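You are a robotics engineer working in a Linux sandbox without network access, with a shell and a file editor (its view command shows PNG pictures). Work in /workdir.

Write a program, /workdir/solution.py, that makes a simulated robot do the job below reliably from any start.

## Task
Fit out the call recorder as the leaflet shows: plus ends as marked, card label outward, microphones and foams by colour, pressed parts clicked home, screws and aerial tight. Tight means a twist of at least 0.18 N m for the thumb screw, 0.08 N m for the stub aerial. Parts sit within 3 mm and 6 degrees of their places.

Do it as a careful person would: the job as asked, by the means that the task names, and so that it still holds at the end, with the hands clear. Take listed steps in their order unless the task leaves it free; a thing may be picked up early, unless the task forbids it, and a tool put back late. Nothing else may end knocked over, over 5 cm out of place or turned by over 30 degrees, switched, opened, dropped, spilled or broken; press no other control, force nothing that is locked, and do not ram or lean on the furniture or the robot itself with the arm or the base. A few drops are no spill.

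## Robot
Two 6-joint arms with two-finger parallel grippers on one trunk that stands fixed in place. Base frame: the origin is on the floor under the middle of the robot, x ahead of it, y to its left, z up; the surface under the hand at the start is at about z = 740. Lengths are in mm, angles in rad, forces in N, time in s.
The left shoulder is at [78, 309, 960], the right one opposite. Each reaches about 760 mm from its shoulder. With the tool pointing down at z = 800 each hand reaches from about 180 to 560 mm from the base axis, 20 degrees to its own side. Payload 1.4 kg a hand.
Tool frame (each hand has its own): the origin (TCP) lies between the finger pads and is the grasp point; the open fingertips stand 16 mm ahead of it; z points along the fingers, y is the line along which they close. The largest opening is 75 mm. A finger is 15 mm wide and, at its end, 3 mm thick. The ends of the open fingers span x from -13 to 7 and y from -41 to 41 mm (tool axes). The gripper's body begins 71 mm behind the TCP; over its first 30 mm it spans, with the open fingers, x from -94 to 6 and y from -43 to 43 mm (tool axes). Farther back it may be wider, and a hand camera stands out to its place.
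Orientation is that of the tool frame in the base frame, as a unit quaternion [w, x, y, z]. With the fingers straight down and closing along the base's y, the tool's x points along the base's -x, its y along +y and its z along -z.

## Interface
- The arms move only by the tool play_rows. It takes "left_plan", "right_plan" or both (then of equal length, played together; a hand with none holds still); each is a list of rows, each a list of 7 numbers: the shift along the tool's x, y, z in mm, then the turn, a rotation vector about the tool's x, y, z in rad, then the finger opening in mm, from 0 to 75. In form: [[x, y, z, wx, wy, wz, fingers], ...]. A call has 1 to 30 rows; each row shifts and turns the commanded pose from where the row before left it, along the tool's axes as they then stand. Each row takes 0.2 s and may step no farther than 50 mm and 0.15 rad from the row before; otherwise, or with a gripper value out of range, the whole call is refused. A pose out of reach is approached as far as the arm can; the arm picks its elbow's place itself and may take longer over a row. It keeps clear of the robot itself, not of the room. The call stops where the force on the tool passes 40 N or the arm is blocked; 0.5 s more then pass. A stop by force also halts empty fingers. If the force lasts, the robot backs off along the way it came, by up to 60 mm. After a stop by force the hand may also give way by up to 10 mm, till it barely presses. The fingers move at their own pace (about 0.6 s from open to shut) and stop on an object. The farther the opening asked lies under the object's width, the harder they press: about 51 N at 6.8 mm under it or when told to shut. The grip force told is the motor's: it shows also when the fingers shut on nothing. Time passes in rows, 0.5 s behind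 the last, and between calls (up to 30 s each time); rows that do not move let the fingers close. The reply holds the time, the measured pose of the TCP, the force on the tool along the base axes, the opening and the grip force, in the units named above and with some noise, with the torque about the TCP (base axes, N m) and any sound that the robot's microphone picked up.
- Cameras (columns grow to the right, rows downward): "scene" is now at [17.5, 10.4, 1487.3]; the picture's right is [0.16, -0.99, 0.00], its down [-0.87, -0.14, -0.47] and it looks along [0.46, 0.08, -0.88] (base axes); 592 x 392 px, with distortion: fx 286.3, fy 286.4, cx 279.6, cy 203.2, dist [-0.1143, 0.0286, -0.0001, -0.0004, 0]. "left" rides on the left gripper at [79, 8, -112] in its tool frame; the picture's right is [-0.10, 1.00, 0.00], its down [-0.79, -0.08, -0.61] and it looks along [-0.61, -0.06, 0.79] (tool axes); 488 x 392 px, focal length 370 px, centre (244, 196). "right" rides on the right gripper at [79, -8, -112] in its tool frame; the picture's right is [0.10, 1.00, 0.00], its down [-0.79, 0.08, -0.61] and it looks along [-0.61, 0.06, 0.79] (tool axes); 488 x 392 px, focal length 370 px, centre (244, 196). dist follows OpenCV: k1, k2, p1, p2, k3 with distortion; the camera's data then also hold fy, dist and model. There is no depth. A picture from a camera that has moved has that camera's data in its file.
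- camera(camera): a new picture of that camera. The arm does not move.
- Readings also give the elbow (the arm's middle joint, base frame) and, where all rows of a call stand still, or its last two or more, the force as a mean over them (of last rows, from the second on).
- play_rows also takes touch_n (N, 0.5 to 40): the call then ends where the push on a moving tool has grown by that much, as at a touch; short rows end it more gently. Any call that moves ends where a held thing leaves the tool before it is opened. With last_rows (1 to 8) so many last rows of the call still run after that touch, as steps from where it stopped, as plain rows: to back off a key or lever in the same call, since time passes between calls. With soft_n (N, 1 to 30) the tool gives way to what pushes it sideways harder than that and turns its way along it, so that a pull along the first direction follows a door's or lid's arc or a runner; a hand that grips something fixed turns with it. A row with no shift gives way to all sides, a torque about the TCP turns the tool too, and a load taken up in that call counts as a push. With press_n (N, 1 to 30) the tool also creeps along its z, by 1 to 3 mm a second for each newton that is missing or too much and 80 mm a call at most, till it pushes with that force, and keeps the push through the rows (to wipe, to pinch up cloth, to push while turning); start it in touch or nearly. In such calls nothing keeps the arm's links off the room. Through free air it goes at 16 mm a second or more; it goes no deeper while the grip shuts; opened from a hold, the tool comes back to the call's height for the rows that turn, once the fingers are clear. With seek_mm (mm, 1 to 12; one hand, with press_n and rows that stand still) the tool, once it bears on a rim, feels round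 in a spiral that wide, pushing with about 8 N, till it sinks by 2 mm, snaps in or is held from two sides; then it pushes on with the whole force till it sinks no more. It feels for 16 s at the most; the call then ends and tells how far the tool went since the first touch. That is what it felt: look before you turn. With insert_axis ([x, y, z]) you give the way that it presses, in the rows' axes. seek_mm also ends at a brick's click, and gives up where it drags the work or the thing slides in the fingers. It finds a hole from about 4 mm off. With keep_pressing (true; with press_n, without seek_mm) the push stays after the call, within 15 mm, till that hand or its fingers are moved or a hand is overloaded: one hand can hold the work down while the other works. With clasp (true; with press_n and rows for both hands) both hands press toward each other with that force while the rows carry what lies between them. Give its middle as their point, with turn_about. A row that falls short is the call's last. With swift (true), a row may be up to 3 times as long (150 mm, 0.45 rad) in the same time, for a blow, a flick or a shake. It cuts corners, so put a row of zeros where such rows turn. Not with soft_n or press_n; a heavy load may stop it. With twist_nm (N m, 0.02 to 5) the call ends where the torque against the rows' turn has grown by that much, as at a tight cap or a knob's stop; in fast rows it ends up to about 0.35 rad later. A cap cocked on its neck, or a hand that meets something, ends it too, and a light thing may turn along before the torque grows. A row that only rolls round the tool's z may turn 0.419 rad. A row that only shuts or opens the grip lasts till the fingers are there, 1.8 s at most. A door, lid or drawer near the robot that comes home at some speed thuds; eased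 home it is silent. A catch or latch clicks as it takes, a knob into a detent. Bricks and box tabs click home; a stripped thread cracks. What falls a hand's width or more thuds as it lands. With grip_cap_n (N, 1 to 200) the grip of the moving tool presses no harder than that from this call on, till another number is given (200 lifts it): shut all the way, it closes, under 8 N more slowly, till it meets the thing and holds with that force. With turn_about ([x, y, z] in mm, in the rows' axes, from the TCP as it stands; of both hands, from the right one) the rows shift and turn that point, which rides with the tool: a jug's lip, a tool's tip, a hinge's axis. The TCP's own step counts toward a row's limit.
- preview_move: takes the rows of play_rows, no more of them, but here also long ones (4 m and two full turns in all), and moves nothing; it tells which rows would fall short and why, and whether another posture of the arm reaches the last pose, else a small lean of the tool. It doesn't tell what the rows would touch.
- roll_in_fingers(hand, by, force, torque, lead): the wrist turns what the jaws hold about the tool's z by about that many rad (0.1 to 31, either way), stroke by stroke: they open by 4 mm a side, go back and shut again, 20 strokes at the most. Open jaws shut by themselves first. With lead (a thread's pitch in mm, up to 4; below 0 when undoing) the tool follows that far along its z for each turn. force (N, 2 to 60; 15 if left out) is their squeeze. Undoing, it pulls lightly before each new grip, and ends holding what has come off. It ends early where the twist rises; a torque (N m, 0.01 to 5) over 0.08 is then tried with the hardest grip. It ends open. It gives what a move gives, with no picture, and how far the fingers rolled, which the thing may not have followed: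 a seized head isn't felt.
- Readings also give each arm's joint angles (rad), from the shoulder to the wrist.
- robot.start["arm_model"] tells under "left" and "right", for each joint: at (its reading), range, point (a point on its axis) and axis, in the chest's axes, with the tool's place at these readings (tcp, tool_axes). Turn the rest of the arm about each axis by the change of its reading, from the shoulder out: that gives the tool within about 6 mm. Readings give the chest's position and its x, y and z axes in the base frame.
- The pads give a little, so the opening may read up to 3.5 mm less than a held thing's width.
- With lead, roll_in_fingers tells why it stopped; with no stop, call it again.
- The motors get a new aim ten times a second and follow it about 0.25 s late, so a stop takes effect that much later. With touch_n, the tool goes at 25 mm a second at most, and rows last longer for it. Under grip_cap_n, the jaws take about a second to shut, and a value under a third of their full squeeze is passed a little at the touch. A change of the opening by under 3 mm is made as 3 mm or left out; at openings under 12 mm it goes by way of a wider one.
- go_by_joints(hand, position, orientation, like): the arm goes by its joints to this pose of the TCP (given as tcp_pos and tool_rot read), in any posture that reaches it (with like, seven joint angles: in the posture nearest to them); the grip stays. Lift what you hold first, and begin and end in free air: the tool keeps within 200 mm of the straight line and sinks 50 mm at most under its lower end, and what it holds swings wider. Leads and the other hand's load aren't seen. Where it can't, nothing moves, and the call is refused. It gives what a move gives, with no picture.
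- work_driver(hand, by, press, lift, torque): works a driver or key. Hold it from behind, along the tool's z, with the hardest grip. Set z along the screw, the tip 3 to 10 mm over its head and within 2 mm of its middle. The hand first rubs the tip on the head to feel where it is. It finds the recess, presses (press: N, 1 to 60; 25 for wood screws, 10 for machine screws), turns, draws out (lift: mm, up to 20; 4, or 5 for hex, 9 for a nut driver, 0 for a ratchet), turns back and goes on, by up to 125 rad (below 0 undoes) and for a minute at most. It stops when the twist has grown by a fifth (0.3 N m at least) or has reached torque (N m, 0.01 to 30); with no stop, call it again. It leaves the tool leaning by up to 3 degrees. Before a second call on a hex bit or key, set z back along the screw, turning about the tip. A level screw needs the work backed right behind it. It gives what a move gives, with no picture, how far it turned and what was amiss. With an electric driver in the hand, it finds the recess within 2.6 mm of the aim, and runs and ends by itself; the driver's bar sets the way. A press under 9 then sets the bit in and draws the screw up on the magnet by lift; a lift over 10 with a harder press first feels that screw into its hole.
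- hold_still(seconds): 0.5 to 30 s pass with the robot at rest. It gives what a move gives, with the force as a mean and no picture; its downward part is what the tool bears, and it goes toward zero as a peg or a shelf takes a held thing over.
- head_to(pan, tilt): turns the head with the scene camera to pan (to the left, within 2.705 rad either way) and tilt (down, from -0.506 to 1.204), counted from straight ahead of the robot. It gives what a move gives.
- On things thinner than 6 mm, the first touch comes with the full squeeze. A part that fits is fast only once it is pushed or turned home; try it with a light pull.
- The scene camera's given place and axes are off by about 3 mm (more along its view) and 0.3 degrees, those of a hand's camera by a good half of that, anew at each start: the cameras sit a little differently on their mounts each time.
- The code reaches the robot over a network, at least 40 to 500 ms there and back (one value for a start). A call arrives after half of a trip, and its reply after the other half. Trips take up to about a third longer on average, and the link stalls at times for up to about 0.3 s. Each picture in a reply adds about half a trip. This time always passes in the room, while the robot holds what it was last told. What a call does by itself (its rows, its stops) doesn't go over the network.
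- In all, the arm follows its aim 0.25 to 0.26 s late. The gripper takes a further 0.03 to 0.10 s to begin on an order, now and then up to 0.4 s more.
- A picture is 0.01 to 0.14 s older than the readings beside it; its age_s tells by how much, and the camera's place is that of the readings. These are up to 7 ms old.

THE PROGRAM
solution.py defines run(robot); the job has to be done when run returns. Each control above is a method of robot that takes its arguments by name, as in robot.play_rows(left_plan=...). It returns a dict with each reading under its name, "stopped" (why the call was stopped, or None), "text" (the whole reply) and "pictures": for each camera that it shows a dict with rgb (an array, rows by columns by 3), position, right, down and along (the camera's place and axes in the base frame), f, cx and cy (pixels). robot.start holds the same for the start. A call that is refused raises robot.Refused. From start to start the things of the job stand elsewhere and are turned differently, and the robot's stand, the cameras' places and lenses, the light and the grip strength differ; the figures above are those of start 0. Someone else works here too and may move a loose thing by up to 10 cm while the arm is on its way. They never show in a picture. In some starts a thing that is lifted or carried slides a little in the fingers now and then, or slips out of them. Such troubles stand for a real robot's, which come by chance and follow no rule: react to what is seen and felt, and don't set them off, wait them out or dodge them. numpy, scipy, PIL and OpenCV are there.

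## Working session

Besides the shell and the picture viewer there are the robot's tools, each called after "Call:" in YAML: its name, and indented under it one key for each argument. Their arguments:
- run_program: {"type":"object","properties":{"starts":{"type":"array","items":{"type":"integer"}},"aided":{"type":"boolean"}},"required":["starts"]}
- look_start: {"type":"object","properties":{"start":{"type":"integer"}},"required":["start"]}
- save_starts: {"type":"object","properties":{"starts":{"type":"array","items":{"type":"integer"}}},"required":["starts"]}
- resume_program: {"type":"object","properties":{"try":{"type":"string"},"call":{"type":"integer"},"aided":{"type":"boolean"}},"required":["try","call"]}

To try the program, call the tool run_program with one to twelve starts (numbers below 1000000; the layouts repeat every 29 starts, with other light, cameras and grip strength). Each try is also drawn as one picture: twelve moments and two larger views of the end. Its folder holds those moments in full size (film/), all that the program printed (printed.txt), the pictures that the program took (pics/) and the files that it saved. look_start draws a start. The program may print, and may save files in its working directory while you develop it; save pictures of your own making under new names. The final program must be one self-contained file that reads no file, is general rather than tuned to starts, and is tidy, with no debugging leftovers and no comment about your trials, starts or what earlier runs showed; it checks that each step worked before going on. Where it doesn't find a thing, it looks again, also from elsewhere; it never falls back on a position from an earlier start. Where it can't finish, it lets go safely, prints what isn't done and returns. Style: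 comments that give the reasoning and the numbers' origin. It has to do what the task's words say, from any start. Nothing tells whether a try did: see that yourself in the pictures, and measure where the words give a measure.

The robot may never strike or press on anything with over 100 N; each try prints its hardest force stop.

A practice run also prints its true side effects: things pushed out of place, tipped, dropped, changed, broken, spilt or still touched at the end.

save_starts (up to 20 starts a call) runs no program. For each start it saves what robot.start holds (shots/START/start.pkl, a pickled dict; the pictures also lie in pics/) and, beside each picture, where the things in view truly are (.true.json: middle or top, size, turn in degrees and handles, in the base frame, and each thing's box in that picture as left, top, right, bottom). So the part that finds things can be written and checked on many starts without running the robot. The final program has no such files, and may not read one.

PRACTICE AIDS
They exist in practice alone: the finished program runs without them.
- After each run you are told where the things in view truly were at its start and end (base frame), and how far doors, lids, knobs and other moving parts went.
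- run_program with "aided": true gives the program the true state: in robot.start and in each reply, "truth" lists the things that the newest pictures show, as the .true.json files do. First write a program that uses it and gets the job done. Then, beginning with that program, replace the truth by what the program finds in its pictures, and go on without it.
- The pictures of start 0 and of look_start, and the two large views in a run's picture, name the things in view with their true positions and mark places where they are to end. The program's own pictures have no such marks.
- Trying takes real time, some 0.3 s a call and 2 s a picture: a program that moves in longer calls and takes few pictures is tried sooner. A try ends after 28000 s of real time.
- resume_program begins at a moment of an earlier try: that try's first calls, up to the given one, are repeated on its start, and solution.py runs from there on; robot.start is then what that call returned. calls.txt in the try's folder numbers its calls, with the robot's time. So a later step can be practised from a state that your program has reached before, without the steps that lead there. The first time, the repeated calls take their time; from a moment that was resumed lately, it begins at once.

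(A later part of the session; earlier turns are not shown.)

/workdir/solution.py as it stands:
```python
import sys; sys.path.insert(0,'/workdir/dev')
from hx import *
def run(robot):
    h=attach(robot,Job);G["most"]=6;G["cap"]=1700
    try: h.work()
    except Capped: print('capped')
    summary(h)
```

```bash
cd /workdir && cat dev/p6_plan.py && cat dev/hx.py && cat dev/ed.py && cat tmp/f.sh
```

```text
from p5_world import *

# ---------------------------------------------------------------- planning
# The trunk's platform and the head's mast, as the head's camera shows them.
TRUNK = [slab((-200, 170), (-420, 420), (0, 895)), drum(70, (895, 1500))]
HOVER = 45.0        # a hand comes and goes straight down and up over this height
FINGERTIP = np.array([1.0, 0, 16])


class Grip:
    """The tool's pose on a thing, the thing's width there, and what speaks against it."""

    def __init__(self, pose, width, cost=0.0, fits=True):
        self.pose, self.width, self.cost = pose, width, cost
        self.fits = fits        # whether the thing can be fitted in this grip, or only moved
        # A thing that points at the hand's camera hides its own tip.
        self.cost += 6 * max(abs(unit(MOUNT["left"][:3, 3] * (1, 0, 1)) @ inv(pose)[:3, 2]) - 0.85, 0)


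def grips(point, width, slants, depths=(7,), cost=0.0, across=(0,), fits=True):
    """Grips that close along y (turned by `across` about z) on a point, which then lies
    `depth` ahead of the TCP. The tool comes down -z, slanted about the closing line."""
    return [Grip(shift(point) @ turn(a * Z) @ turn(-np.radians(s) * Y) @ DOWN @ shift(1, 0, -d), width,
                 cost + 0.06 * (d - depths[0]), fits) for a in across for s in slants for d in depths]


def both(*degrees):
    return sorted({s * d for d in degrees for s in (-1, 1)})


STEEP, ANY = both(0, 15, 30, 40), both(0, 15, 30, 45, 55, 65, 75, 90, 110, 130)
FLIPS = (0, np.pi)
GRIPS = {
    CELL: grips((0, 0, 24), 25.4, both(90, 75, 105, 60, 120, 50, 130), (9, 12))
    + grips((0, 0, 38), 25.4, both(0, 25, 40), fits=False) + grips((0, 0, 10), 25.4, both(180, 155, 140), fits=False)
    + [Grip(shift(0, 0, 24) @ turn(s * HALF * X) @ DOWN @ shift(1, 0, -9), 49, 1.0, False) for s in (-1, 1)],
    CARD: grips((0, 0, 25), 2, STEEP, (10,), across=FLIPS),
    DRIER: grips((0, 0, 22), 18.7, STEEP, (9,)) + grips((0, 0, 18), 18.7, both(45, 50), (11,))
    + grips((0, 0, 15), 18.7, both(65, 90, 115, 135), (11,), fits=False),
    SCREW: grips((0, 0, 39), 25.5, ANY, (8, 12)),
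    AERIAL: grips((0, 0, 12), 20.8, ANY, (9, 12)),
    LID: grips((0, 0, 33), 14, both(0, 15), (10,), across=FLIPS)
    + [g for x in (-26, 0, 26) for g in grips((x, 0, 34), 14, both(30, 40, 47, 53), (10,), abs(x) / 30, FLIPS, False)]
    + grips((0, 0, 33), 70, STEEP, (10,), 1.5, (HALF, -HALF), False),
    CASE: [g for x in (-35, 35) for g in grips((x, 58.5, 28), 45, STEEP, (8,), across=FLIPS)]
    + [g for x in (-60, -20, 20, 60) for g in grips((x, -79.6, 20), 2.8, STEEP, (8,), 1.5, FLIPS)]
    + [g for x in (-113.6, 113.6) for y in (-55, 12) for g in grips((x, y, 20), 2.8, STEEP, (8,), 2.0, (HALF, -HALF))]}
for colour in SOCKETS:
    GRIPS[MICROPHONES[colour]] = grips((0, 0, 22), 20.2, ANY, (9, 12)) + grips((0, 0, 48), 15.6, ANY, (9, 12), 0.3)
    GRIPS[FOAMS[colour]] = grips((0, 0, 27), 31.8, ANY, (6,))


class Stance:
    """One way for an arm to be at a thing in a grip."""

    def __init__(self, arm, grip, tool, swivel, cost):
        self.arm, self.grip, self.tool, self.swivel, self.cost = arm, grip, tool, swivel, cost
        self.opening = 75
        # It comes and goes upward, as far as the fingers' plane allows.
        self.up = unit(Z - tool[:3, 1] * tool[2, 1])

    def raised(self, height):
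        return shift(self.up * height) @ self.tool


def solids_of(kind, pose):
    return [(pose @ local, half, is_round) for local, half, is_round in kind.solids]


def level(pose):
    """A round thing's pose, spun so that its y axis is level."""
    return pose if abs(pose[2, 2]) > 0.95 else frame(Z, pose[:3, 2], pose[:3, 3])


class Planner:
    """Chooses grips and ways that the arms can manage without touching anything."""

    def __init__(self, world):
        self.world = world
        self.failed = []        # (body, tool's pose); a new try prefers another way

    def obstacles(self, but=(), arm=None, extra=()):
        """All that stands still; with `arm`, the other arm too."""
        solids = [solid for b in self.world.known(but) if not any(b.rides(a) for a in self.world.arms)
                  for solid in solids_of(b.kind, b.pose)]
        other = arm and self.world.other(arm)
        return Obstacles([*solids, *TRUNK, *extra], other and other.balls(other.q, self.riders(other)))

    def riders(self, arm):
        """The balls of a hand and of what it holds."""
        return np.vstack([hand_balls(max(arm.width, arm.grip))]
                         + [moved(b.local, b.kind.balls) for b in self.world.things if b.parent is arm])

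    def stances(self, arm, body, pose, grip, obstacles, placing=False, swivels=(0,), strict=True):
        """The ways to hold a body at `pose` in this grip, best first. A lying thing swivels
        into line as the fingers close on it. Plans are made with `strict` margins, so
        that they can still be carried out when things turn out to lie a little differently."""
        kind, out = body.kind, []
        margin, least, skew = (0.09, 1.2, 0.5) if strict else (0.04, -1.0, 0.65)
        count = kind.turns or 24
        pose = pose if kind.turns else level(pose)
        own = Obstacles(solids_of(kind, pose))
        pivot = apply(pose @ grip.pose, (-1, 0, 9))
        for swivel in swivels:
            there = about(pivot, np.r_[0, 0, 0, 0, 0, swivel]) @ pose
            if swivel and obstacles.clearance(moved(there, kind.balls) + (0, 0, 6, 0), table=False) < least - 0.7:
                continue
            for k in range(count):
                tool = there @ turn(2 * np.pi * k / count * Z) @ grip.pose
                if tool[2, 2] > -0.35 or abs(tool[2, 1]) > skew:
                    continue
                stance = Stance(arm, grip, tool, swivel, grip.cost + 3 * abs(swivel) + 3 * abs(tool[2, 1]))
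                low, high = arm.solve(tool, margin), arm.solve(stance.raised(HOVER), margin)
                if low is None or high is None or (strict and own.clearance(moved(tool, PALM), table=False) < 4):
                    continue
                costs = []
                for spare in 30 * abs(swivel) + np.array([20, 13, 7]):
                    opening = min(grip.width + spare, 75)
                    room = self.room(arm, stance, low, opening, obstacles)
                    if room > least:
                        costs.append((4 / max(room, 1) + max(1 - room, 0) + 8 / (opening - grip.width), opening))
                    if room > 5:
                        break
                if costs:
                    cost, stance.opening = min(costs)
                    stance.cost += cost + 0.12 / min(slack(low), slack(high), 0.5) + (2.5 if placing else 1) * (1 + tool[2, 2])
                    stance.cost += sum(max(3 - 6 * norm(gap(T, tool) * (0.005, 0.005, 0.005, 1, 1, 1)), 0)
                                       for b, T in self.failed if b is body)
                    out.append(stance)
        return sorted(out, key=lambda s: s.cost)

    def room(self, arm, stance, q, opening, obstacles):
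        """The least gap round a hand on its way to a stance, 8 mm at most. The
        body and the links, whose shapes are rougher, need 4 mm more."""
        hand = hand_balls(opening)
        hand[-len(PALM):, 3] += 4
        room = min(obstacles.clearance(moved(stance.tool, hand), far=8), 8)
        if room > -1:
            balls = [moved(stance.raised(h), hand) for h in (8, 20, HOVER)] + [arm.balls(q, hand[:0])]
            room = min(room, obstacles.clearance(np.vstack(balls), far=8))
        return room

    def takes(self, body, pose=None, arms=None):
        """For each arm and grip, the best stance to take a body from where it lies."""
        pose = body.pose if pose is None else pose
        obstacles, best = self.obstacles([body]), {}
        lying = not body.kind.turns and abs(pose[2, 2]) < 0.5
        for swivels in ((0,), (-0.25, 0.25), (-0.5, 0.5))[:3 if lying else 1]:
            for arm in arms or self.world.arms:
                for grip in GRIPS[body.kind]:
                    if (arm, grip) not in best:
                        for stance in self.stances(arm, body, pose, grip, obstacles, swivels=swivels)[:1]:
                            best[arm, grip] = stance
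        return best

    def ways_out(self, body, obstacles):
        """Clear shifts on the table that bring a body nearer or give it more room, best first."""
        balls = moved(body.pose, body.kind.balls)

        def room(way):
            return obstacles.clearance(balls + np.r_[way, 0], far=20, table=False)

        def plight(way):
            far = min(norm((body.centre + way - arm.foot[:3, 3])[:2]) for arm in self.world.arms)
            return max(far - 610, 0) - (0.2 if body.kind.big else 2) * room(way) + 0.05 * norm(way)

        least, ways = min(room(np.zeros(3)) - 0.5, 6), []
        for heading in circle(1, 0):
            for way in heading * np.arange(8, 90, 8)[:, None]:
                if room(way) < least or self.world.inside(body.centre + way) < 60:
                    break
                ways.append(way)
        ways.sort(key=plight)
        return [w for k, w in enumerate(ways) if all(unit(w) @ unit(v) < 0.99 for v in ways[:k])][:5]

    def rake(self, body):
        """A stance of the shut fingertips behind a body or, where they can't get
        there, on top of it; and the way to draw them. None if there is none."""
        obstacles, own, hand = self.obstacles([body]), Obstacles(solids_of(body.kind, body.pose)), hand_balls(0)
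        heights = np.arange(apply(body.pose, body.kind.mesh.points)[:, 2].max() + 8, TABLE + 3, -2.0)
        behind, options = np.arange(-body.kind.size, min(body.kind.size, 40) + 40, 5.0), []
        for rank, way in enumerate(self.ways_out(body, obstacles)):
            tips = (body.centre * (1, 1, 0) - behind[:, None] * unit(way))[:, None] + heights[:, None] * Z
            for arm, tilt, spin in itertools.product(self.world.arms, (0, 0.4, 0.7, 0.9, 1.05, 1.2), both(0, HALF, 1.9)):
                radial = turn(np.arctan2(*(body.centre - arm.foot[:3, 3])[1::-1]) * Z)
                R = radial @ turn(-tilt * Y) @ turn(spin * Z) @ DOWN @ shift(-FINGERTIP)
                if arm.solve(shift(tips[0, -1]) @ R) is None:
                    continue
                # How far down the hand gets at each point, and how deep it then hooks behind something.
                balls = np.pad(tips, ((0, 0), (0, 0), (0, 1)))[:, :, None] + moved(R, hand)
                free = (own.distances(balls.reshape(-1, 4), far=2).reshape(balls.shape[:3]) > 0).all(-1)
                lowest = np.maximum(np.cumprod(free, 1).sum(1) - 1, 0)
                on = own.distances((balls[np.arange(len(behind)), lowest] - (0, 0, 3, 0)).reshape(-1, 4), far=2, table=False)
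                rest, on = heights[lowest], (on.reshape(len(behind), -1)[:, :len(FINGER) * 2] < 0).any(1)
                for k in range(3, len(behind)):
                    hook = rest[max(k - 8, 0):k].max() - rest[k]
                    if hook > 3 or (on[k - 3:k + 1].all() and rest[k - 3:k].min() >= rest[k]):
                        cost = 0.6 * rank - np.clip(hook, 0, 12) / 4 + 1.5 * tilt + 0.015 * behind[k] * (1 if hook > 3 else 0.3)
                        options.append((cost, arm, shift(tips[k, lowest[k]]) @ R, way + unit(way) * 12))
        for cost, arm, tool, way in sorted(options, key=lambda o: o[0]):
            stance = Stance(arm, None, tool, 0, cost)
            stance.up = Z
            poses = [shift(way * t + Z * h) @ tool for t in (0, 0.3, 0.6, 1) for h in (0, 20, HOVER)]
            if all(q is not None and obstacles.clearance(arm.balls(q, hand), far=4, table=False) > 2
                   and obstacles.clearance(moved(T, PALM), far=8) > 6 for T in poses for q in [arm.solve(T, 0.08)]):
                return stance, way
        return None

    def route(self, arm, goal, room):
        """Joint angles to `goal` that keep `room` mm from everything; None if there is no way."""
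        start, obstacles, hand = arm.q, self.obstacles(arm=arm), self.riders(arm)

        def gap_at(q):
            return obstacles.clearance(arm.balls(q, hand), far=room + 1)

        def lifted(q, height, draw):
            T = arm.frames(q)[-1]
            inward = unit((arm.foot[:3, 3] - T[:3, 3]) * (1, 1, 0))
            up = arm.solve(shift(Z * height + inward * draw) @ T, 0.03) if height else q
            return np.clip(q - (0, height / 450, 0, 0, 0, 0), LOW + 0.05, HIGH - 0.05) if up is None else up

        # Near its ends the way may be as tight as the ends are.
        ends = [(q, min(gap_at(q) - 1.5, room)) for q in (start, goal)]
        for a, b, draw in ((0, 0, 0), (50, 0, 0), (0, 50, 0), (50, 50, 0), (110, 110, 0), (110, 110, 70), (190, 190, 70)):
            corners = [start, lifted(start, a, draw), lifted(goal, b, draw), goal]
            path = []
            for p, q in zip(corners, corners[1:]):
                n = int(np.ceil(np.abs((q - p) * (1.3, 1.3, 1.3, 1, 1, 0.5)).max() / 0.05))
                path += [p + (q - p) * (k + 1) / n for k in range(n)]
            if all(gap_at(q) >= min(least + 60 * norm(q - end) for end, least in ends + [(q, room)]) for q in path):
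                return path[::-2][::-1] or [goal]
        return None
"""dev harness: logging, overlays, recording, state for resuming"""
import pickle,sys,os,time,traceback,io
import p8_job,p2_models,p6_plan
from p8_job import *
from tw import draw,truth_of,NAMES
np.set_printoptions(precision=2,suppress=True,linewidth=220)
class Capped(Exception): pass
class Rec:
    def __init__(s,robot): s.r=robot;s.start=robot.start;s.Refused=robot.Refused;s.n=0;s.t=robot.start.get('t',0);s.truth=robot.start.get('truth');s.last=''
    def __getattr__(s,name):
        def f(**k):
            s.n+=1;s.last=name
            if s.n>G.get('cap',2400): raise Capped()
            out=getattr(s.r,name)(**k);s.t=out.get('t',s.t)
            if out.get('truth'): s.truth=out['truth']
            for line in out.get('text','').split('\n'):
                if any(w in line.lower() for w in('sound','heard','click','thud','stopped','crack','out of reach')) and 'stopped: None' not in line: log('   >>',line[:200])
            return out
        return f
G={}
def log(*a):
    R=G['R'];a=list(a)
    for k,x in enumerate(a):
        if isinstance(x,View):
            os.makedirs('ov',exist_ok=True);name=f'ov/{R.n:04d}.jpg';a[k]=name
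            cv2.imwrite(name,draw(G['w'],x,2)[:,:,::-1],[cv2.IMWRITE_JPEG_QUALITY,80])
            w=G['w'];pickle.dump(dict(raw=cv2.imencode('.png',np.clip(x.raw,0,255).astype(np.uint8))[1],gain=w.gains[x.carrier],f=x.f,centre=x.centre,pose=x.pose,cam=x.carrier.name,widths=[m.width for m in w.arms],mounts=[m.mount for m in w.arms],things={b.name:b.pose for b in w.known()},truth=R.truth),open(name[:-3]+'pkl','wb'))
        elif isinstance(x,(float,np.floating)): a[k]=round(float(x),2)
    print(f'[{R.n} {R.t:.0f}]',*a,file=G['f'],flush=True)
KINDS=[CASE,LID,LEAFLET,CARD,BLOCK,BOARD,CELL,DRIER,SCREW,AERIAL,*MICROPHONES.values(),*FOAMS.values()]
class P(pickle.Pickler):
    def persistent_id(s,o):
        if isinstance(o,Rec): return 'R'
        if isinstance(o,Kind): return KINDS.index(o)
class U(pickle.Unpickler):
    def persistent_load(s,i): return G['R'] if i=='R' else KINDS[i]
def dump(job):
    os.makedirs('state',exist_ok=True)
    P(open(f"state/{G['R'].n:04d}.pkl",'wb')).dump(job)
def trouble(*a):
    log('!!',*a);G['tr']=G.get('tr',0)+1
    if G['tr']>G.get('most',99): raise Capped()
def patch():
    for m in list(sys.modules.values()):
        if getattr(m,'__name__','').startswith('p') and getattr(m,'__file__','') and '/workdir/dev' in m.__file__ and hasattr(m,'log'):
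            m.log=log;m.errs=errs;m.truth_line=truth_line;m.print=trouble
    if not hasattr(Job,'_advance'):
        Job._advance=Job.advance;Job.advance=lambda s,p:(dump(s),log('advance',p.name),s._advance(p))[2]
def attach(robot,cls,state=None):
    R=G['R']=Rec(robot);G['f']=open('log.txt','w');patch()
    h=U(open(state,'rb')).load() if state else cls(R)
    G['w']=h.world;return h
def load(state):
    G['R']=Rec.__new__(Rec);G['R'].__dict__.update(n=0,t=0,truth=None);h=U(open(state,'rb')).load();G['w']=h.world;return h
def errs(w,bodies=None):
    T=G['R'].truth or []
    return ' '.join(f"{b.name}:{(b.centre-t['centre']).round(1)}" for b in bodies or w.known() for t in [truth_of(b,T)] if t)
def truth_line(b):
    t=truth_of(b,G['R'].truth or [])
    return t and f"{t['centre']} yaw {t['yaw']} tilt {t['tilt']}"
def summary(h):
    print('t',round(G['R'].t),'calls',G['R'].n,'undone',[p.name for p in h.places if p.part is None])
"""dev: tiny edit helper"""
class F:
    def __init__(s,name): s.n='/workdir/dev/'+name;s.s=open(s.n).read()
    def rep(s,a,b):
        assert s.s.count(a)==1,(s.s.count(a),a)
        s.s=s.s.replace(a,b);return s
    def cut(s,a,b,new):
        i=s.s.index(a);j=s.s.index(b,i);s.s=s.s[:i]+new+s.s[j:];return s
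    def save(s): open(s.n,'w').write(s.s)
f(){ grep -v "trim \|     move\|still?" /workdir/runs/$1/log.txt | sed 's/np.float64//g' | awk -F'[][ ]' -v a=$2 -v b=$3 '$2>=a && $2<=b' | cut -c1-${4:-200}; }
```

```bash
cd /workdir && sed -n 60,194p dev/p2_models.py && cat dev/head.txt && cat dev/build.py
```

```text
def make_case():
    m = Mesh()
    m.box((-115, 115), (39.7, 81), (2.6, DECK), GREEN)
    m.loft([[(d - 115, d - 81, z), (115 - d, d - 81, z), (115 - d, 38.8 - d, z), (d - 115, 38.8 - d, z)]
            for d, z in ((0, 2.6), (0, RIM), (2.8, RIM), (2.8, FLOOR))], [None, GREEN, GREEN, GREEN, GREY])
    m.lathe([(2.9, DECK), (2.9, 48)], [None, BRASS, BRASS], STUD)
    m.lathe([(12.9, FLOOR), (12.9, 15.3), (9.9, 15.3), (9.9, FLOOR + 0.1)], [None, BLACK, BLACK, BLACK, GREY], RING)
    m.box((51, 81), (-51.5, -40.5), (FLOOR, 19), GREY, sure=False)
    solids = [slab((-115, 115), (39.7, 81), (0, DECK)), slab((-115, 115), (-81, 39), (0, FLOOR)),
              slab((-115, 115), (-81, -78.2), (0, RIM)), slab((-115, 115), (36, 39), (0, RIM)),
              drum(3, (DECK, 49), STUD), drum(13, (FLOOR, 16), RING), slab((51, 81), (-51.5, -40.5), (FLOOR, 20))]
    for s, colour, boss, socket in zip((-1, 1), (RED, YELLOW), BOSSES, SOCKETS.values()):
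        m.box((s * 92.15, s * 112.2), (-30.1, -11.9), (FLOOR, RIM + 0.3), GREEN)
        m.face(circle(3.07, (*boss, RIM + 0.4)), HOLE)
        m.face(circle(14, (*socket, DECK + 0.1), 32), colour)
        m.face(circle(6.1, (*socket, DECK + 0.2)), HOLE)
        solids += [slab((s * 112, s * 115), (-81, 39), (0, RIM)), slab((s * 92, s * 113), (-30, -12), (0, RIM))]
    for x, y in CRADLES:
        m.patch((x + 1.2, x + 12.2), (y - 2, y + 2), FLOOR + 0.1, RED)
        m.patch((x + 4.7, x + 8.7), (y - 5.5, y + 5.5), FLOOR + 0.1, RED)
        for s in (-1, 1):
            m.box((x + s * 26, x + s * 29), (y - 7, y + 7), (FLOOR, 27.7), STEEL, sure=False)
            for t in (-1, 1):
                m.box((x + s * 16.85, x + s * 22.25), (y + t * 13.65, y + t * 15.65), (FLOOR, 21.1), BLACK)
            solids += [slab((x + s * 25, x + s * 29), (y - 7, y + 7), (FLOOR, 28)),
                       slab((x + s * 17, x + s * 22), (y - 15.6, y + 15.6), (FLOOR, 21))]
    return Kind(m.done(creases=True), solids, weight=8.5)


def make_lid():
    m = Mesh()
    m.box((-115, 115), (-59.9, 59.9), (6, 22.8), GREEN)       # it stands on four tabs, 6 mm high
    m.loft([[(d - 35, d - 7, z), (35 - d, d - 7, z), (35 - d, 7 - d, z), (d - 35, 7 - d, z)]
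            for d, z in ((0.3, 22.8), (0.3, 39.3), (1.7, 41))], [None, BLACK, BLACK, BLACK])       # the handle
    for x, _ in BOSSES:
        m.face(circle(3.5, (x, 0, 22.9)), HOLE)
    return Kind(m.done(creases=True), [slab((-115, 115), (-60, 60), (0, 23)), slab((-35, 35), (-7, 7), (23, 41))], weight=2.2)


def make_plank(length, width, height, fittings=()):
    m, boxes = Mesh(), [((-length, length), (-width, width), (0, height)), *fittings]
    for box in boxes:
        m.box(*box, WOOD, sure=box is boxes[0])
    return Kind(m.done(creases=True), [slab(*box) for box in boxes], turns=2)


def make_leaflet():
    """An A3 sheet on a stand, leaning back by 33 degrees. It is known by its three darkest pictures."""
    lean, m, dark = turn(0.57 * Y), Mesh(), Mesh()
    m.face(apply(lean, [(0, 210, 2), (0, -210, 2), (0, -210, 301), (0, 210, 301)]), PAPER)
    for corners in ([(-77, 14), (-173, 14), (-173, 81), (-77, 81)], [(69, 42), (3, 14), (-19, 53), (45, 76)],
                    [(190, 136), (128, 112), (111, 135), (172, 159)]):
        for mesh in (m, dark):
            mesh.face(apply(lean, [(-0.3, y, z) for y, z in corners]), GREEN)
    kind = Kind(m.done(), [(lean @ shift(20, 0, 150), np.array([25, 212, 158]), False)])
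    kind.dots = dark.done().dots(8)
    return kind


def make_card():
    m = Mesh()
    m.box((-11.95, 11.95), (-1, 1), (0, 32), BLUE)
    m.face([(-9.7, -1.1, 14.6), (9.7, -1.1, 14.6), (9.7, -1.1, 29.1), (-9.7, -1.1, 29.1)], WHITE)
    m.stub = 25     # seen on edge, only its 2 mm wide ends tell where it lies in its own plane
    return Kind(m.done(), [slab((-12, 12), (-1.5, 1.5), (0, 32))])


def make_round(profile, colours, drums, rests, steel=None, twin=None):
    """A turned part, maybe with a steel end. Turned over about the height `twin`, it looks much the same."""
    m = Mesh()
    m.lathe(profile, colours)
    if steel:
        m.lathe(steel, [STEEL] * len(steel) + [None])
    kind = Kind(m.done(), [drum(r, zs) for r, *zs in drums], rests, turns=0)
    kind.twin = twin and about(twin * Z, np.r_[0, 0, 0, 0, np.pi, 0])
    return kind


def make_microphone(colour):
    return make_round([(9.7, 12.2), (10.1, 12.6), (10.1, 31.4), (9.7, 31.8), (7.8, 31.8), (7.8, 63.5), (6.1, 65.2)],
                      [colour] * 5 + [BLACK] * 3, [(5, 0, 12), (10.5, 12, 32), (8, 32, 65)],
                      [(1.64, 10), (0, 20.6)], steel=[(4, 0), (4.9, 1), (4.9, 12.2)])


def make_foam(colour):
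    kind = make_round([(13.5, 0), (15.9, 3), (15.9, 28.8), (13.2, 37), (7.5, 39.3), (2, 40)], [colour] * 7,
                      [(16, 0, 40)], [(0, None), (1.57, 16)], twin=19.5)
    kind.soft = True
    return kind


CASE, LID, LEAFLET, CARD = make_case(), make_lid(), make_leaflet(), make_card()
BLOCK = make_plank(120, 60.2, 30)
# The board has sixteen pegs and, at x = -78, the card's holder.
BOARD = make_plank(110, 65, 8.6, [((-93, -63), (-40, -30), (8.6, 21))] + [
    ((x - 3, x + 3), (y - 2, y + 2), (8.6, 13)) for x in (-23, 14, 51, 88) for y in (-46.7, -23.3, 23.3, 46.7)])
CELL = make_round([(10.8, 0), (12.7, 0), (12.7, 31.6), (12.7, 47.4), (12.5, 48.1), (10.8, 48.1)],
                  [STEEL, BLUE, BLUE, ORANGE, BLUE, BLUE, STEEL], [(13, 0, 48.5)], [(1.571, 13), (0, None)], twin=24)
DRIER = make_round([(8.7, 0), (9.35, 0.7), (9.35, 9.1), (9.35, 20.9), (9.35, 29.3), (8.7, 30)],
                   [WHITE, WHITE, WHITE, ORANGE, WHITE, WHITE, WHITE], [(9.5, 0, 30)], [(0, None), (1.571, 9.5)])
SCREW = make_round([(11.4, 31.8), (12.75, 33.1), (12.75, 44.4), (11.4, 45.8)], [BLACK] * 5,
                   [(3, 0, 23), (6, 23, 32), (12.7, 32, 46)], [(1.571, 12.6), (1.26, 9), (np.pi, None), (0, 0)],
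                   steel=[(1.7, 0), (2.7, 1.5), (2.7, 23), (6, 23), (6, 31.8)], twin=38.8)
SCREW_HEAD = 38.8 * Z
AERIAL = make_round([(10.4, 0), (10.4, 4.7), (10.4, 20), (4.4, 27), (4.4, 60.2), (3.4, 68.3)],
                    [BRASS, BRASS] + [BLACK] * 5, [(10.5, 0, 23), (4.5, 23, 69)], [(0, None), (1.571, 10.5), (1.71, 7.5)])
MICROPHONES = {"red": make_microphone(RED), "yellow": make_microphone(YELLOW)}
FOAMS = {"red": make_foam(RED), "yellow": make_foam(YELLOW)}

# A finger's sections: z, x of its far edge, y of its inner and outer faces. Its near face is at x = 6.2.
SECTIONS = np.array([(-61, -76, 3.1, 24.5), (-53.1, -66.5, 3.1, 25.25), (-10.6, -29.6, 0.97, 7.55),
                     (2.7, -16.8, 0, 5.17), (16.2, -4.65, 0.03, 2.8)])


def make_finger(s):
    m = Mesh()
    m.loft([[(x, s * a, z), (6.2, s * a, z), (6.2, s * b, z), (x, s * b, z)][::s] for z, x, a, b in SECTIONS], [BLACK] * 6)
    return m.done()


def make_cover(*box):
    m = Mesh()
    m.box(*box, BLACK, sure=False)
    return m.done()


FINGERS = {s: make_finger(s) for s in (-1, 1)}
RACK, BODY = make_cover((-12, 6.5), (-31, 31), (-72, -61)), make_cover((-92, 4), (-43, 43), (-105, -71))


def hand_meshes(side, opening):
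    """The fingers, the rack that the hand's camera sees on the outer one, and the gripper's body."""
    return [*((FINGERS[s], shift(0, s * opening / 2, 0)) for s in (-1, 1)),
            (RACK, shift(0, side * (opening / 2 - 6), 0)), (BODY, np.eye(4))]
"""Fits out the call recorder: cells, card, drier, lid, thumb screws, aerial, microphones, foams.

The robot keeps one belief of where its hands and all things truly are, and mends it with each
picture by fitting models of the things to the picture's edges. Each step plans a grip from that
belief, is checked by click, twist or eye, and is tried anew from a fresh look if it has failed.
"""
"""dev: joins the parts into one self-contained file"""
import re,sys,ast
out=[]
for n in ('p1_math','p2_models','p3_vision','p4_arm','p5_world','p6_plan','p7_hands','p8_job'):
    lines=[l for l in open(f'/workdir/dev/{n}.py').read().split('\n')
           if not(re.match(r'from p\d_',l) or '# DEV' in l or re.match(r'\s*log\(',l))]
    out.append('\n'.join(lines).strip('\n'))
text=open('/workdir/dev/head.txt').read()+'\n\n\n'.join(out)+'\n\n\ndef run(robot):\n    Job(robot).work()\n'
text=re.sub(r'\n{4,}','\n\n\n',text);text=re.sub(r'\n\n\n(?=    )','\n\n',text)
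ast.parse(text)
assert not re.search(r'\b(log|errs|truth_line|peek)\(',re.sub(r'np\.log\w*\(','',text))
open(sys.argv[1] if len(sys.argv)>1 else '/workdir/solution.py','w').write(text);print(len(text.split('\n')),'lines')
```

```bash
cd /workdir && . tmp/f.sh; grep -n "touch\|drawn\|upright\|check card" runs/025_start66/log.txt runs/025_start64/log.txt runs/025_start68/log.txt | sed 's/np.float64//g' | cut -c1-170; f 025_start66 415 470 170
```

```text
runs/025_start66/log.txt:236:[237 409] touch [-0.31  3.14 12.79] [-1.2, 1.8, 5.1]
runs/025_start66/log.txt:243:[242 416] drawn [4.62 0.5  9.24] [1.4, -4.2, 0.3]
runs/025_start66/log.txt:244:[243 417] upright [3.42 1.6  7.48] [-1.0, 0.8, 2.5]
runs/025_start66/log.txt:252:[254 432] check card True True 1 False [ 0.53 -1.11  0.02] [369.0, 44.0, 762.0] yaw 91.0 tilt 1 [324.0, -23.0, 764.0] yaw 91.0 tilt 0
runs/025_start64/log.txt:300:[301 511] touch [-0.72  0.89 10.07] [-1.8, 0.8, 5.9]
runs/025_start64/log.txt:432:[382 614] drawn [-13.48 -13.12   5.79] [-1.7, 0.7, 0.8]
runs/025_start64/log.txt:433:[383 616] upright [-20.41 -23.81   7.54] [1.7, -0.8, -0.6]
runs/025_start64/log.txt:459:[403 642] touch [-0.8   1.22 11.17] [-2.5, -0.3, 5.5]
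runs/025_start64/log.txt:609:[499 766] drawn [-6.84  0.81  8.53] [2.4, 2.3, 0.1]
runs/025_start64/log.txt:610:[500 768] upright [-2.68  0.81  9.02] [0.8, 0.5, 2.0]
runs/025_start64/log.txt:615:[509 779] check card False False 0 True [0.66 5.09 0.03] [353.0, 142.0, 767.0] yaw 92.0 tilt 1 [307.0, 76.0, 764.0] yaw 91.0 tilt 0
runs/025_start64/log.txt:636:[532 808] check card True True 1 True [0.83 0.34 0.07] [353.0, 142.0, 762.0] yaw 91.0 tilt 2 [307.0, 76.0, 764.0] yaw 91.0 tilt 0
runs/025_start68/log.txt:237:[245 406] touch [ 0.94  3.81 12.11] [-1.2, 3.7, 2.5]
runs/025_start68/log.txt:246:[251 414] drawn [-3.48  0.6   9.22] [0.8, -5.2, -1.5]
runs/025_start68/log.txt:247:[252 416] upright [-10.64  -0.73  10.42] [-1.3, 4.9, 0.1]
runs/025_start68/log.txt:274:[274 444] touch [-0.54  3.2  11.71] [-1.4, 3.1, 2.6]
runs/025_start68/log.txt:285:[281 453] drawn [-4.04  0.27  9.65] [-0.4, -3.8, -1.2]
runs/025_start68/log.txt:286:[282 455] upright [-6.47  1.14 11.61] [-1.2, 4.2, 1.8]
runs/025_start68/log.txt:313:[304 484] touch [-1.68  2.61 12.36] [-1.0, 3.2, 2.9]
runs/025_start68/log.txt:320:[309 490] drawn [-3.8   0.08  9.59] [1.0, -4.3, -0.5]
runs/025_start68/log.txt:321:[310 492] upright [-5.    1.98 11.47] [-1.5, 3.7, 2.0]
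runs/025_start68/log.txt:340:[328 516] touch [ 0.46  3.68 13.02] [-1.9, 2.2, 4.2]
runs/025_start68/log.txt:353:[336 527] drawn [-4.12  0.14  8.85] [1.3, -4.5, -0.2]
runs/025_start68/log.txt:354:[337 529] upright [-4.7   2.45 11.01] [-1.9, 4.6, 2.4]
runs/025_start68/log.txt:369:[353 550] touch [-0.18  3.58 12.5 ] [-0.7, 2.6, 4.2]
runs/025_start68/log.txt:374:[357 556] drawn [-4.18 -0.06  9.63] [1.9, -5.0, -1.5]
runs/025_start68/log.txt:375:[358 557] upright [-6.15  1.83 11.36] [-1.6, 4.5, 1.9]
runs/025_start68/log.txt:395:[378 582] touch [ 0.13  3.28 12.56] [-1.1, 2.0, 4.6]
runs/025_start68/log.txt:402:[383 589] drawn [-4.64  0.01  8.73] [1.9, -4.9, -0.2]
runs/025_start68/log.txt:403:[384 591] upright [-2.64 -0.53  6.64] [-1.7, 3.0, 0.9]
runs/025_start68/log.txt:410:[394 604] check card True True 1 True [ 0.15 -0.37  0.07] [256.0, -116.0, 762.0] yaw -88.0 tilt 0 [303.0, -50.0, 764.0] yaw -90.0 tilt 0
[416 674] hop [1.69 1.36] -> [0.38 0.9  9.01] [-0.3, 2.8, 9.9] [1.09 1.12]
[427 688] hop [0.94 1.17] -> [-0.24  0.61  8.99] [-1.3, 2.8, 10.3] [1.09 1.12]
[438 701] hop [0.82 0.2 ] -> [-0.5  -0.36  9.  ] [-1.5, 3.0, 11.1] [1.09 1.12]
[444 709] hop [-21.35 -15.53] -> [-23.09 -16.59   4.25] [-1.7, -0.4, 5.3] [1.09 1.12]
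[453 720] hop [-18.86 -13.79] -> [-23.4  -17.16   4.71] [-2.0, 0.6, 4.4] [1.09 1.12]
[459 727] hop [-14.68 -10.4 ] -> [-18.93 -13.99   2.39] [-1.8, 1.0, 3.3] [1.09 1.12]
[460 729] glided [ 17.18 -24.37  -0.33] [-3.0, 4.0, 0.4]
[460 729] !! Trying again: the lid did not go down into its place
[463 733] advance lid
[466 736] look left [('case', (0.78), (0.08)), ('lid', (0.64), (0.46))] ov/0466.jpg
[470 740] look left [('case', (0.77), (0.11)), ('lid', (0.65), (0.48))] ov/0470.jpg
[470 740] in hand [ 0.6   0.16  1.92  0.   -0.04  0.  ] case:[-10.5  -2.2   1.6] lid:[-10.1  -2.8   1.3]
```

```bash
cd /workdir && awk -F'[][ ]' '$2>=392 && $2<=480' runs/025_start66/log.txt | sed 's/np.float64//g' | cut -c1-130 | grep -v "     move" | sed 's/  */ /g' | cut -c1-100
```

```text
[392 643] trim [ 1.99 -2.75 -1.17 -0.33 -7.5 -0.38] [ -5.56 24.55 -2.13 -50.54 -5.95 7.3 ]
[394 646] hop [2.77 1.97] -> [1.48 1.33 9.45] [-0.4, 2.4, 8.2] [1.09 1.12]
[395 647] trim [ 2.22 -2.84 -1.05 -1.26 -8.18 -0.11] [ -5.53 24.42 -2.12 -50.28 -5.92 7.26]
[396 648] trim [ 2.06 -2.63 -1.25 -0.26 -7.42 -0.19] [ -5.52 24.4 -2.12 -53.73 -5.91 7.25]
[397 650] trim [ 2.06 -2.63 -1.25 -0.26 -7.42 -0.19] [ -5.52 24.4 -2.12 -57.23 -5.91 7.25]
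[398 651] trim [ 1.92 -2.44 -1.3 0.7 -6.68 -0.17] [ -5.51 24.35 -2.11 -60.59 -5.9 7.24]
[399 652] trim [ 1.88 -2.33 -1.22 0.86 -6.54 -1.35] [ -5.5 24.3 -2.11 -63.98 -5.89 7.23]
[400 653] trim [ 1.92 -2.38 -1.22 0.71 -6.65 -1.35] [ -5.5 24.3 -2.11 -67.47 -5.89 7.22]
[401 654] trim [ 1.87 -2.31 -1.14 0.78 -6.6 -1.35] [ -5.5 24.29 -2.11 -70.94 -5.88 7.22]
[402 656] trim [ 1.85 -2.28 -1.22 1. -6.43 -1.34] [ -5.5 24.28 -2.11 -74.42 -5.88 7.22]
[403 657] trim [ 1.78 -2.19 -1.17 1.4 -6.12 -1.34] [ -5.49 24.24 -2.11 -77.81 -5.87 7.21]
[405 660] hop [2.21 1.76] -> [1.14 1.11 8.99] [-0.1, 3.9, 10.1] [1.09 1.12]
[406 661] trim [ 1.81 -2.24 -0.45 -0.66 -7.67 -1.4 ] [ -5.45 24.08 -2.09 -77.28 -5.83 7.16]
[407 662] trim [ 1.63 -2. -1.16 1.41 -6.09 -1.35] [ -5.44 24.02 -2.09 -80.6 -5.82 7.14]
[408 664] trim [ 1.6 -1.96 -1.16 1.52 -6. -1.34] [ -5.44 24.02 -2.09 -84.08 -5.82 7.14]
[409 665] trim [ 1.54 -1.89 -0.99 1.28 -6.18 -1.35] [ -5.43 23.99 -2.08 -87.48 -5.81 7.13]
[410 666] trim [ 1.4 -1.7 -1.21 2.68 -5.11 -1.32] [ -5.42 23.92 -2.08 -89.62 -5.8 7.11]
[411 667] trim [ 1.4 -1.7 -1.21 2.68 -5.11 -1.32] [ -5.42 23.92 -2.08 -93.12 -5.8 7.11]
[412 668] trim [ 1.37 -1.66 -1.22 2.79 -5.03 -1.31] [ -5.42 23.92 -2.08 -96.6 -5.79 7.11]
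[413 669] trim [ 1.4 -1.71 -1.21 2.93 -4.92 -1.31] [ -5.41 23.88 -2.07 -99.94 -5.79 7.1 ]
[414 671] trim [ 1.38 -1.67 -1.13 2.89 -4.95 -1.35] [ -5.41 23.87 -2.07 -103.41 -5.78 7.1 ]
[416 674] hop [1.69 1.36] -> [0.38 0.9 9.01] [-0.3, 2.8, 9.9] [1.09 1.12]
[417 675] trim [ 1.69 -1.9 -0.42 1.17 -6.22 -0.88] [ -5.37 23.73 -2.06 -102.79 -5.75 7.06]
[418 676] trim [ 1.46 -1.6 -1.05 3.26 -4.63 -0.93] [ -5.36 23.68 -2.06 -106.06 -5.74 7.04]
[419 677] trim [ 1.43 -1.56 -1.04 3.34 -4.56 -1.03] [ -5.36 23.67 -2.06 -109.53 -5.73 7.04]
[420 678] trim [ 1.41 -1.52 -1.03 3.7 -4.29 -1.02] [ -5.35 23.63 -2.05 -112.86 -5.72 7.03]
[421 680] trim [ 1.34 -1.44 -0.98 3.58 -4.38 -1.03] [ -5.34 23.59 -2.05 -116.17 -5.72 7.02]
[422 681] trim [ 1.38 -1.49 -1.03 3.81 -4.2 -1.03] [ -5.33 23.56 -2.05 -119.49 -5.71 7. ]
[423 682] trim [ 1.3 -1.39 -1.05 3.84 -4.17 -1.03] [ -5.33 23.52 -2.04 -122.78 -5.7 6.99]
[424 683] trim [ 1.22 -1.29 -1.02 4.7 -3.51 -1.01] [ -5.31 23.43 -2.04 -124.04 -5.68 6.97]
[425 684] trim [ 1.17 -1.23 -0.94 4.74 -3.47 -1.01] [ -5.3 23.42 -2.03 -127.38 -5.67 6.96]
[427 688] hop [0.94 1.17] -> [-0.24 0.61 8.99] [-1.3, 2.8, 10.3] [1.09 1.12]
[428 689] trim [ 1.58 -1.25 -1.77 5.87 -2.19 -0.65] [ -5.26 23.21 -2.02 -126.21 -5.62 6.9 ]
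[429 690] trim [ 0.75 -1.4 -0.52 2.44 -0.05 -1.74] [ -5.22 23.68 -2. -127.3 -6.08 6.85]
[430 691] trim [ 0.7 -1.33 -0.93 3.36 0.66 -1.72] [ -5.21 23.65 -2. -130.36 -6.08 6.84]
[431 692] trim [ 0.7 -1.33 -0.93 3.36 0.66 -1.72] [ -5.21 23.65 -2. -133.47 -6.08 6.84]
[432 694] trim [ 0.67 -1.32 -0.97 3.42 0.81 -1.78] [ -5.21 23.64 -2. -136.57 -6.07 6.84]
[433 695] trim [ 0.62 -1.27 -0.89 3.44 0.87 -1.78] [ -5.21 23.63 -2. -139.54 -6.07 6.84]
[434 696] trim [ 0.56 -1.19 -1.03 4.68 1.82 -1.76] [ -5.18 23.52 -1.99 -140.01 -6.04 6.81]
[435 697] trim [ 0.52 -1.14 -1.04 4.82 1.93 -1.75] [ -5.18 23.52 -1.99 -142.83 -6.04 6.8 ]
[436 698] trim [ 0.51 -1.12 -0.96 4.75 1.88 -1.75] [ -5.18 23.51 -1.99 -145.57 -6.04 6.8 ]
[438 701] hop [0.82 0.2 ] -> [-0.5 -0.36 9. ] [-1.5, 3.0, 11.1] [1.09 1.12]
[439 703] trim [-17.35 20.7 0.29 80.89 66.85 -4.8 ] [ -4.48 20.31 -1.72 -125.74 -5.22 5.88]
[440 704] trim [-15.99 20.36 1.59 78.38 58.6 2.26] [ -4.41 19.76 -1.69 -120.46 -5.81 6.11]
[441 705] trim [-15.42 20.65 1.3 78.52 58.67 4.2 ] [ -4.4 19.71 -1.69 -116.66 -7.03 6.09]
[442 706] trim [-15.43 20.6 1.39 78.23 58.51 5.46] [ -4.39 19.68 -1.68 -112.95 -7.01 6.08]
[444 709] hop [-21.35 -15.53] -> [-23.09 -16.59 4.25] [-1.7, -0.4, 5.3] [1.09 1.12]
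[445 710] trim [-17.98 23.57 2.27 80.93 75.57 0.31] [ -4.22 18.89 -1.62 -108.42 -6.73 5.84]
[446 711] trim [-15.32 22.14 2.57 79.21 59.54 13.49] [ -3.15 15.88 -1.57 -101.54 -6.43 8.99]
[447 712] trim [-15.77 21.06 2.46 80.65 57.1 -1.15] [ -3.56 13.5 -1.54 -96.35 -6.33 8.24]
[448 714] trim [-15.45 20.51 4.98 67.97 47.5 2.03] [ -3.41 11.1 -4.04 -88.84 -6.06 8.09]
[449 715] trim [-14.01 18.59 3.55 63.64 44.25 1.9 ] [ -3.36 9. -3.99 -84.19 -5.98 7.99]
[450 716] trim [-13.7 18.18 3.19 62.9 43.69 1.88] [ -3.35 6.03 -3.98 -80.47 -5.97 7.96]
[451 717] trim [-13.67 18.13 0.76 66.91 46.75 1.98] [ -3.33 6.28 -3.95 -76.36 -5.92 7.9 ]
[453 720] hop [-18.86 -13.79] -> [-23.4 -17.16 4.71] [-2.0, 0.6, 4.4] [1.09 1.12]
[454 721] trim [-17.37 23. 2.28 82.28 58.47 2.34] [ -3.19 6.02 -3.79 -73.17 -5.68 7.57]
[455 722] trim [-12.03 15.92 0.84 59.7 41.47 1.71] [ -3.05 5.55 -3.62 -66.5 -5.43 7.25]
[456 724] trim [-12.11 16.16 1.12 60.29 41.42 1.73] [ -3.05 5.54 -3.61 -62.86 -5.42 7.23]
[457 725] trim [-10.27 13.89 0.98 52.48 34.94 1.51] [ -3. 5.46 -3.56 -58.45 -5.34 7.13]
[458 726] trim [-10.25 13.98 0.9 52.95 34.83 1.52] [ -3. 5.45 -3.56 -54.92 -5.34 7.12]
[459 727] hop [-14.68 -10.4 ] -> [-18.93 -13.99 2.39] [-1.8, 1.0, 3.3] [1.09 1.12]
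[460 729] glided [ 17.18 -24.37 -0.33] [-3.0, 4.0, 0.4]
[460 729] !! Trying again: the lid did not go down into its place
[463 733] advance lid
[466 736] still? [ 0.15 0.03 0.18 0.01 0.14 -0.08]
[466 736] look left [('case', (0.78), (0.08)), ('lid', (0.64), (0.46))] ov/0466.jpg
[470 740] still? [-0.13 0.12 -0.01 -0.1 -0.13 -0.04]
[470 740] look left [('case', (0.77), (0.11)), ('lid', (0.65), (0.48))] ov/0470.jpg
[470 740] in hand [ 0.6 0.16 1.92 0. -0.04 0. ] case:[-10.5 -2.2 1.6] lid:[-10.1 -2.8 1.3]
[470 740] trim [-0.21 1.01 -0.32 6.93 -0.37 -1.23] [0. 0. 0. 0. 0. 0.]
[471 742] trim [-2.61 -2.38 2.88 -3.59 0.16 -3.94] [0. 0. 0. 0. 0. 0.]
[472 743] trim [0.75 0.78 0.45 0.03 9.76 2.11] [ 1.71 0.43 0. 0. 0. -1.12]
[473 744] trim [ 0.6 -0.47 2.85 -2.1 9.13 0.4 ] [ 1.98 0.42 0. 0. 0. -1.09]
[474 746] trim [ 1.82 -2.11 0.4 -10.55 2.89 0.2 ] [ 1.9 1.58 -3.01 -0.77 0. -1.04]
[475 747] trim [-2.07 3. 0.7 7.68 16.78 0.48] [ 1.84 1.53 -2.91 2.76 0. -1.01]
[476 748] trim [-0.59 1.03 0.55 0.89 11.68 0.34] [ 1.81 1.52 -2.87 3.96 0. -1. ]
[477 749] trim [-0.54 0.94 0.65 0.44 11.34 0.3 ] [ 1.81 1.51 -2.87 6.67 0. -1. ]
[478 750] trim [ 1.76 -2.14 0.35 -10.13 3.4 0.04] [ 1.78 1.49 -2.82 3.05 0. -0.98]
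[479 752] trim [-0.78 1.19 0.72 1.14 11.99 0.24] [ 1.74 1.46 -2.76 4.97 0. -0.96]
[480 753] hop [-1.2 -0.77] -> [-0.78 -0.54 2.75] [-1.2, 1.1, -0.1] [1.09 1.12]
```

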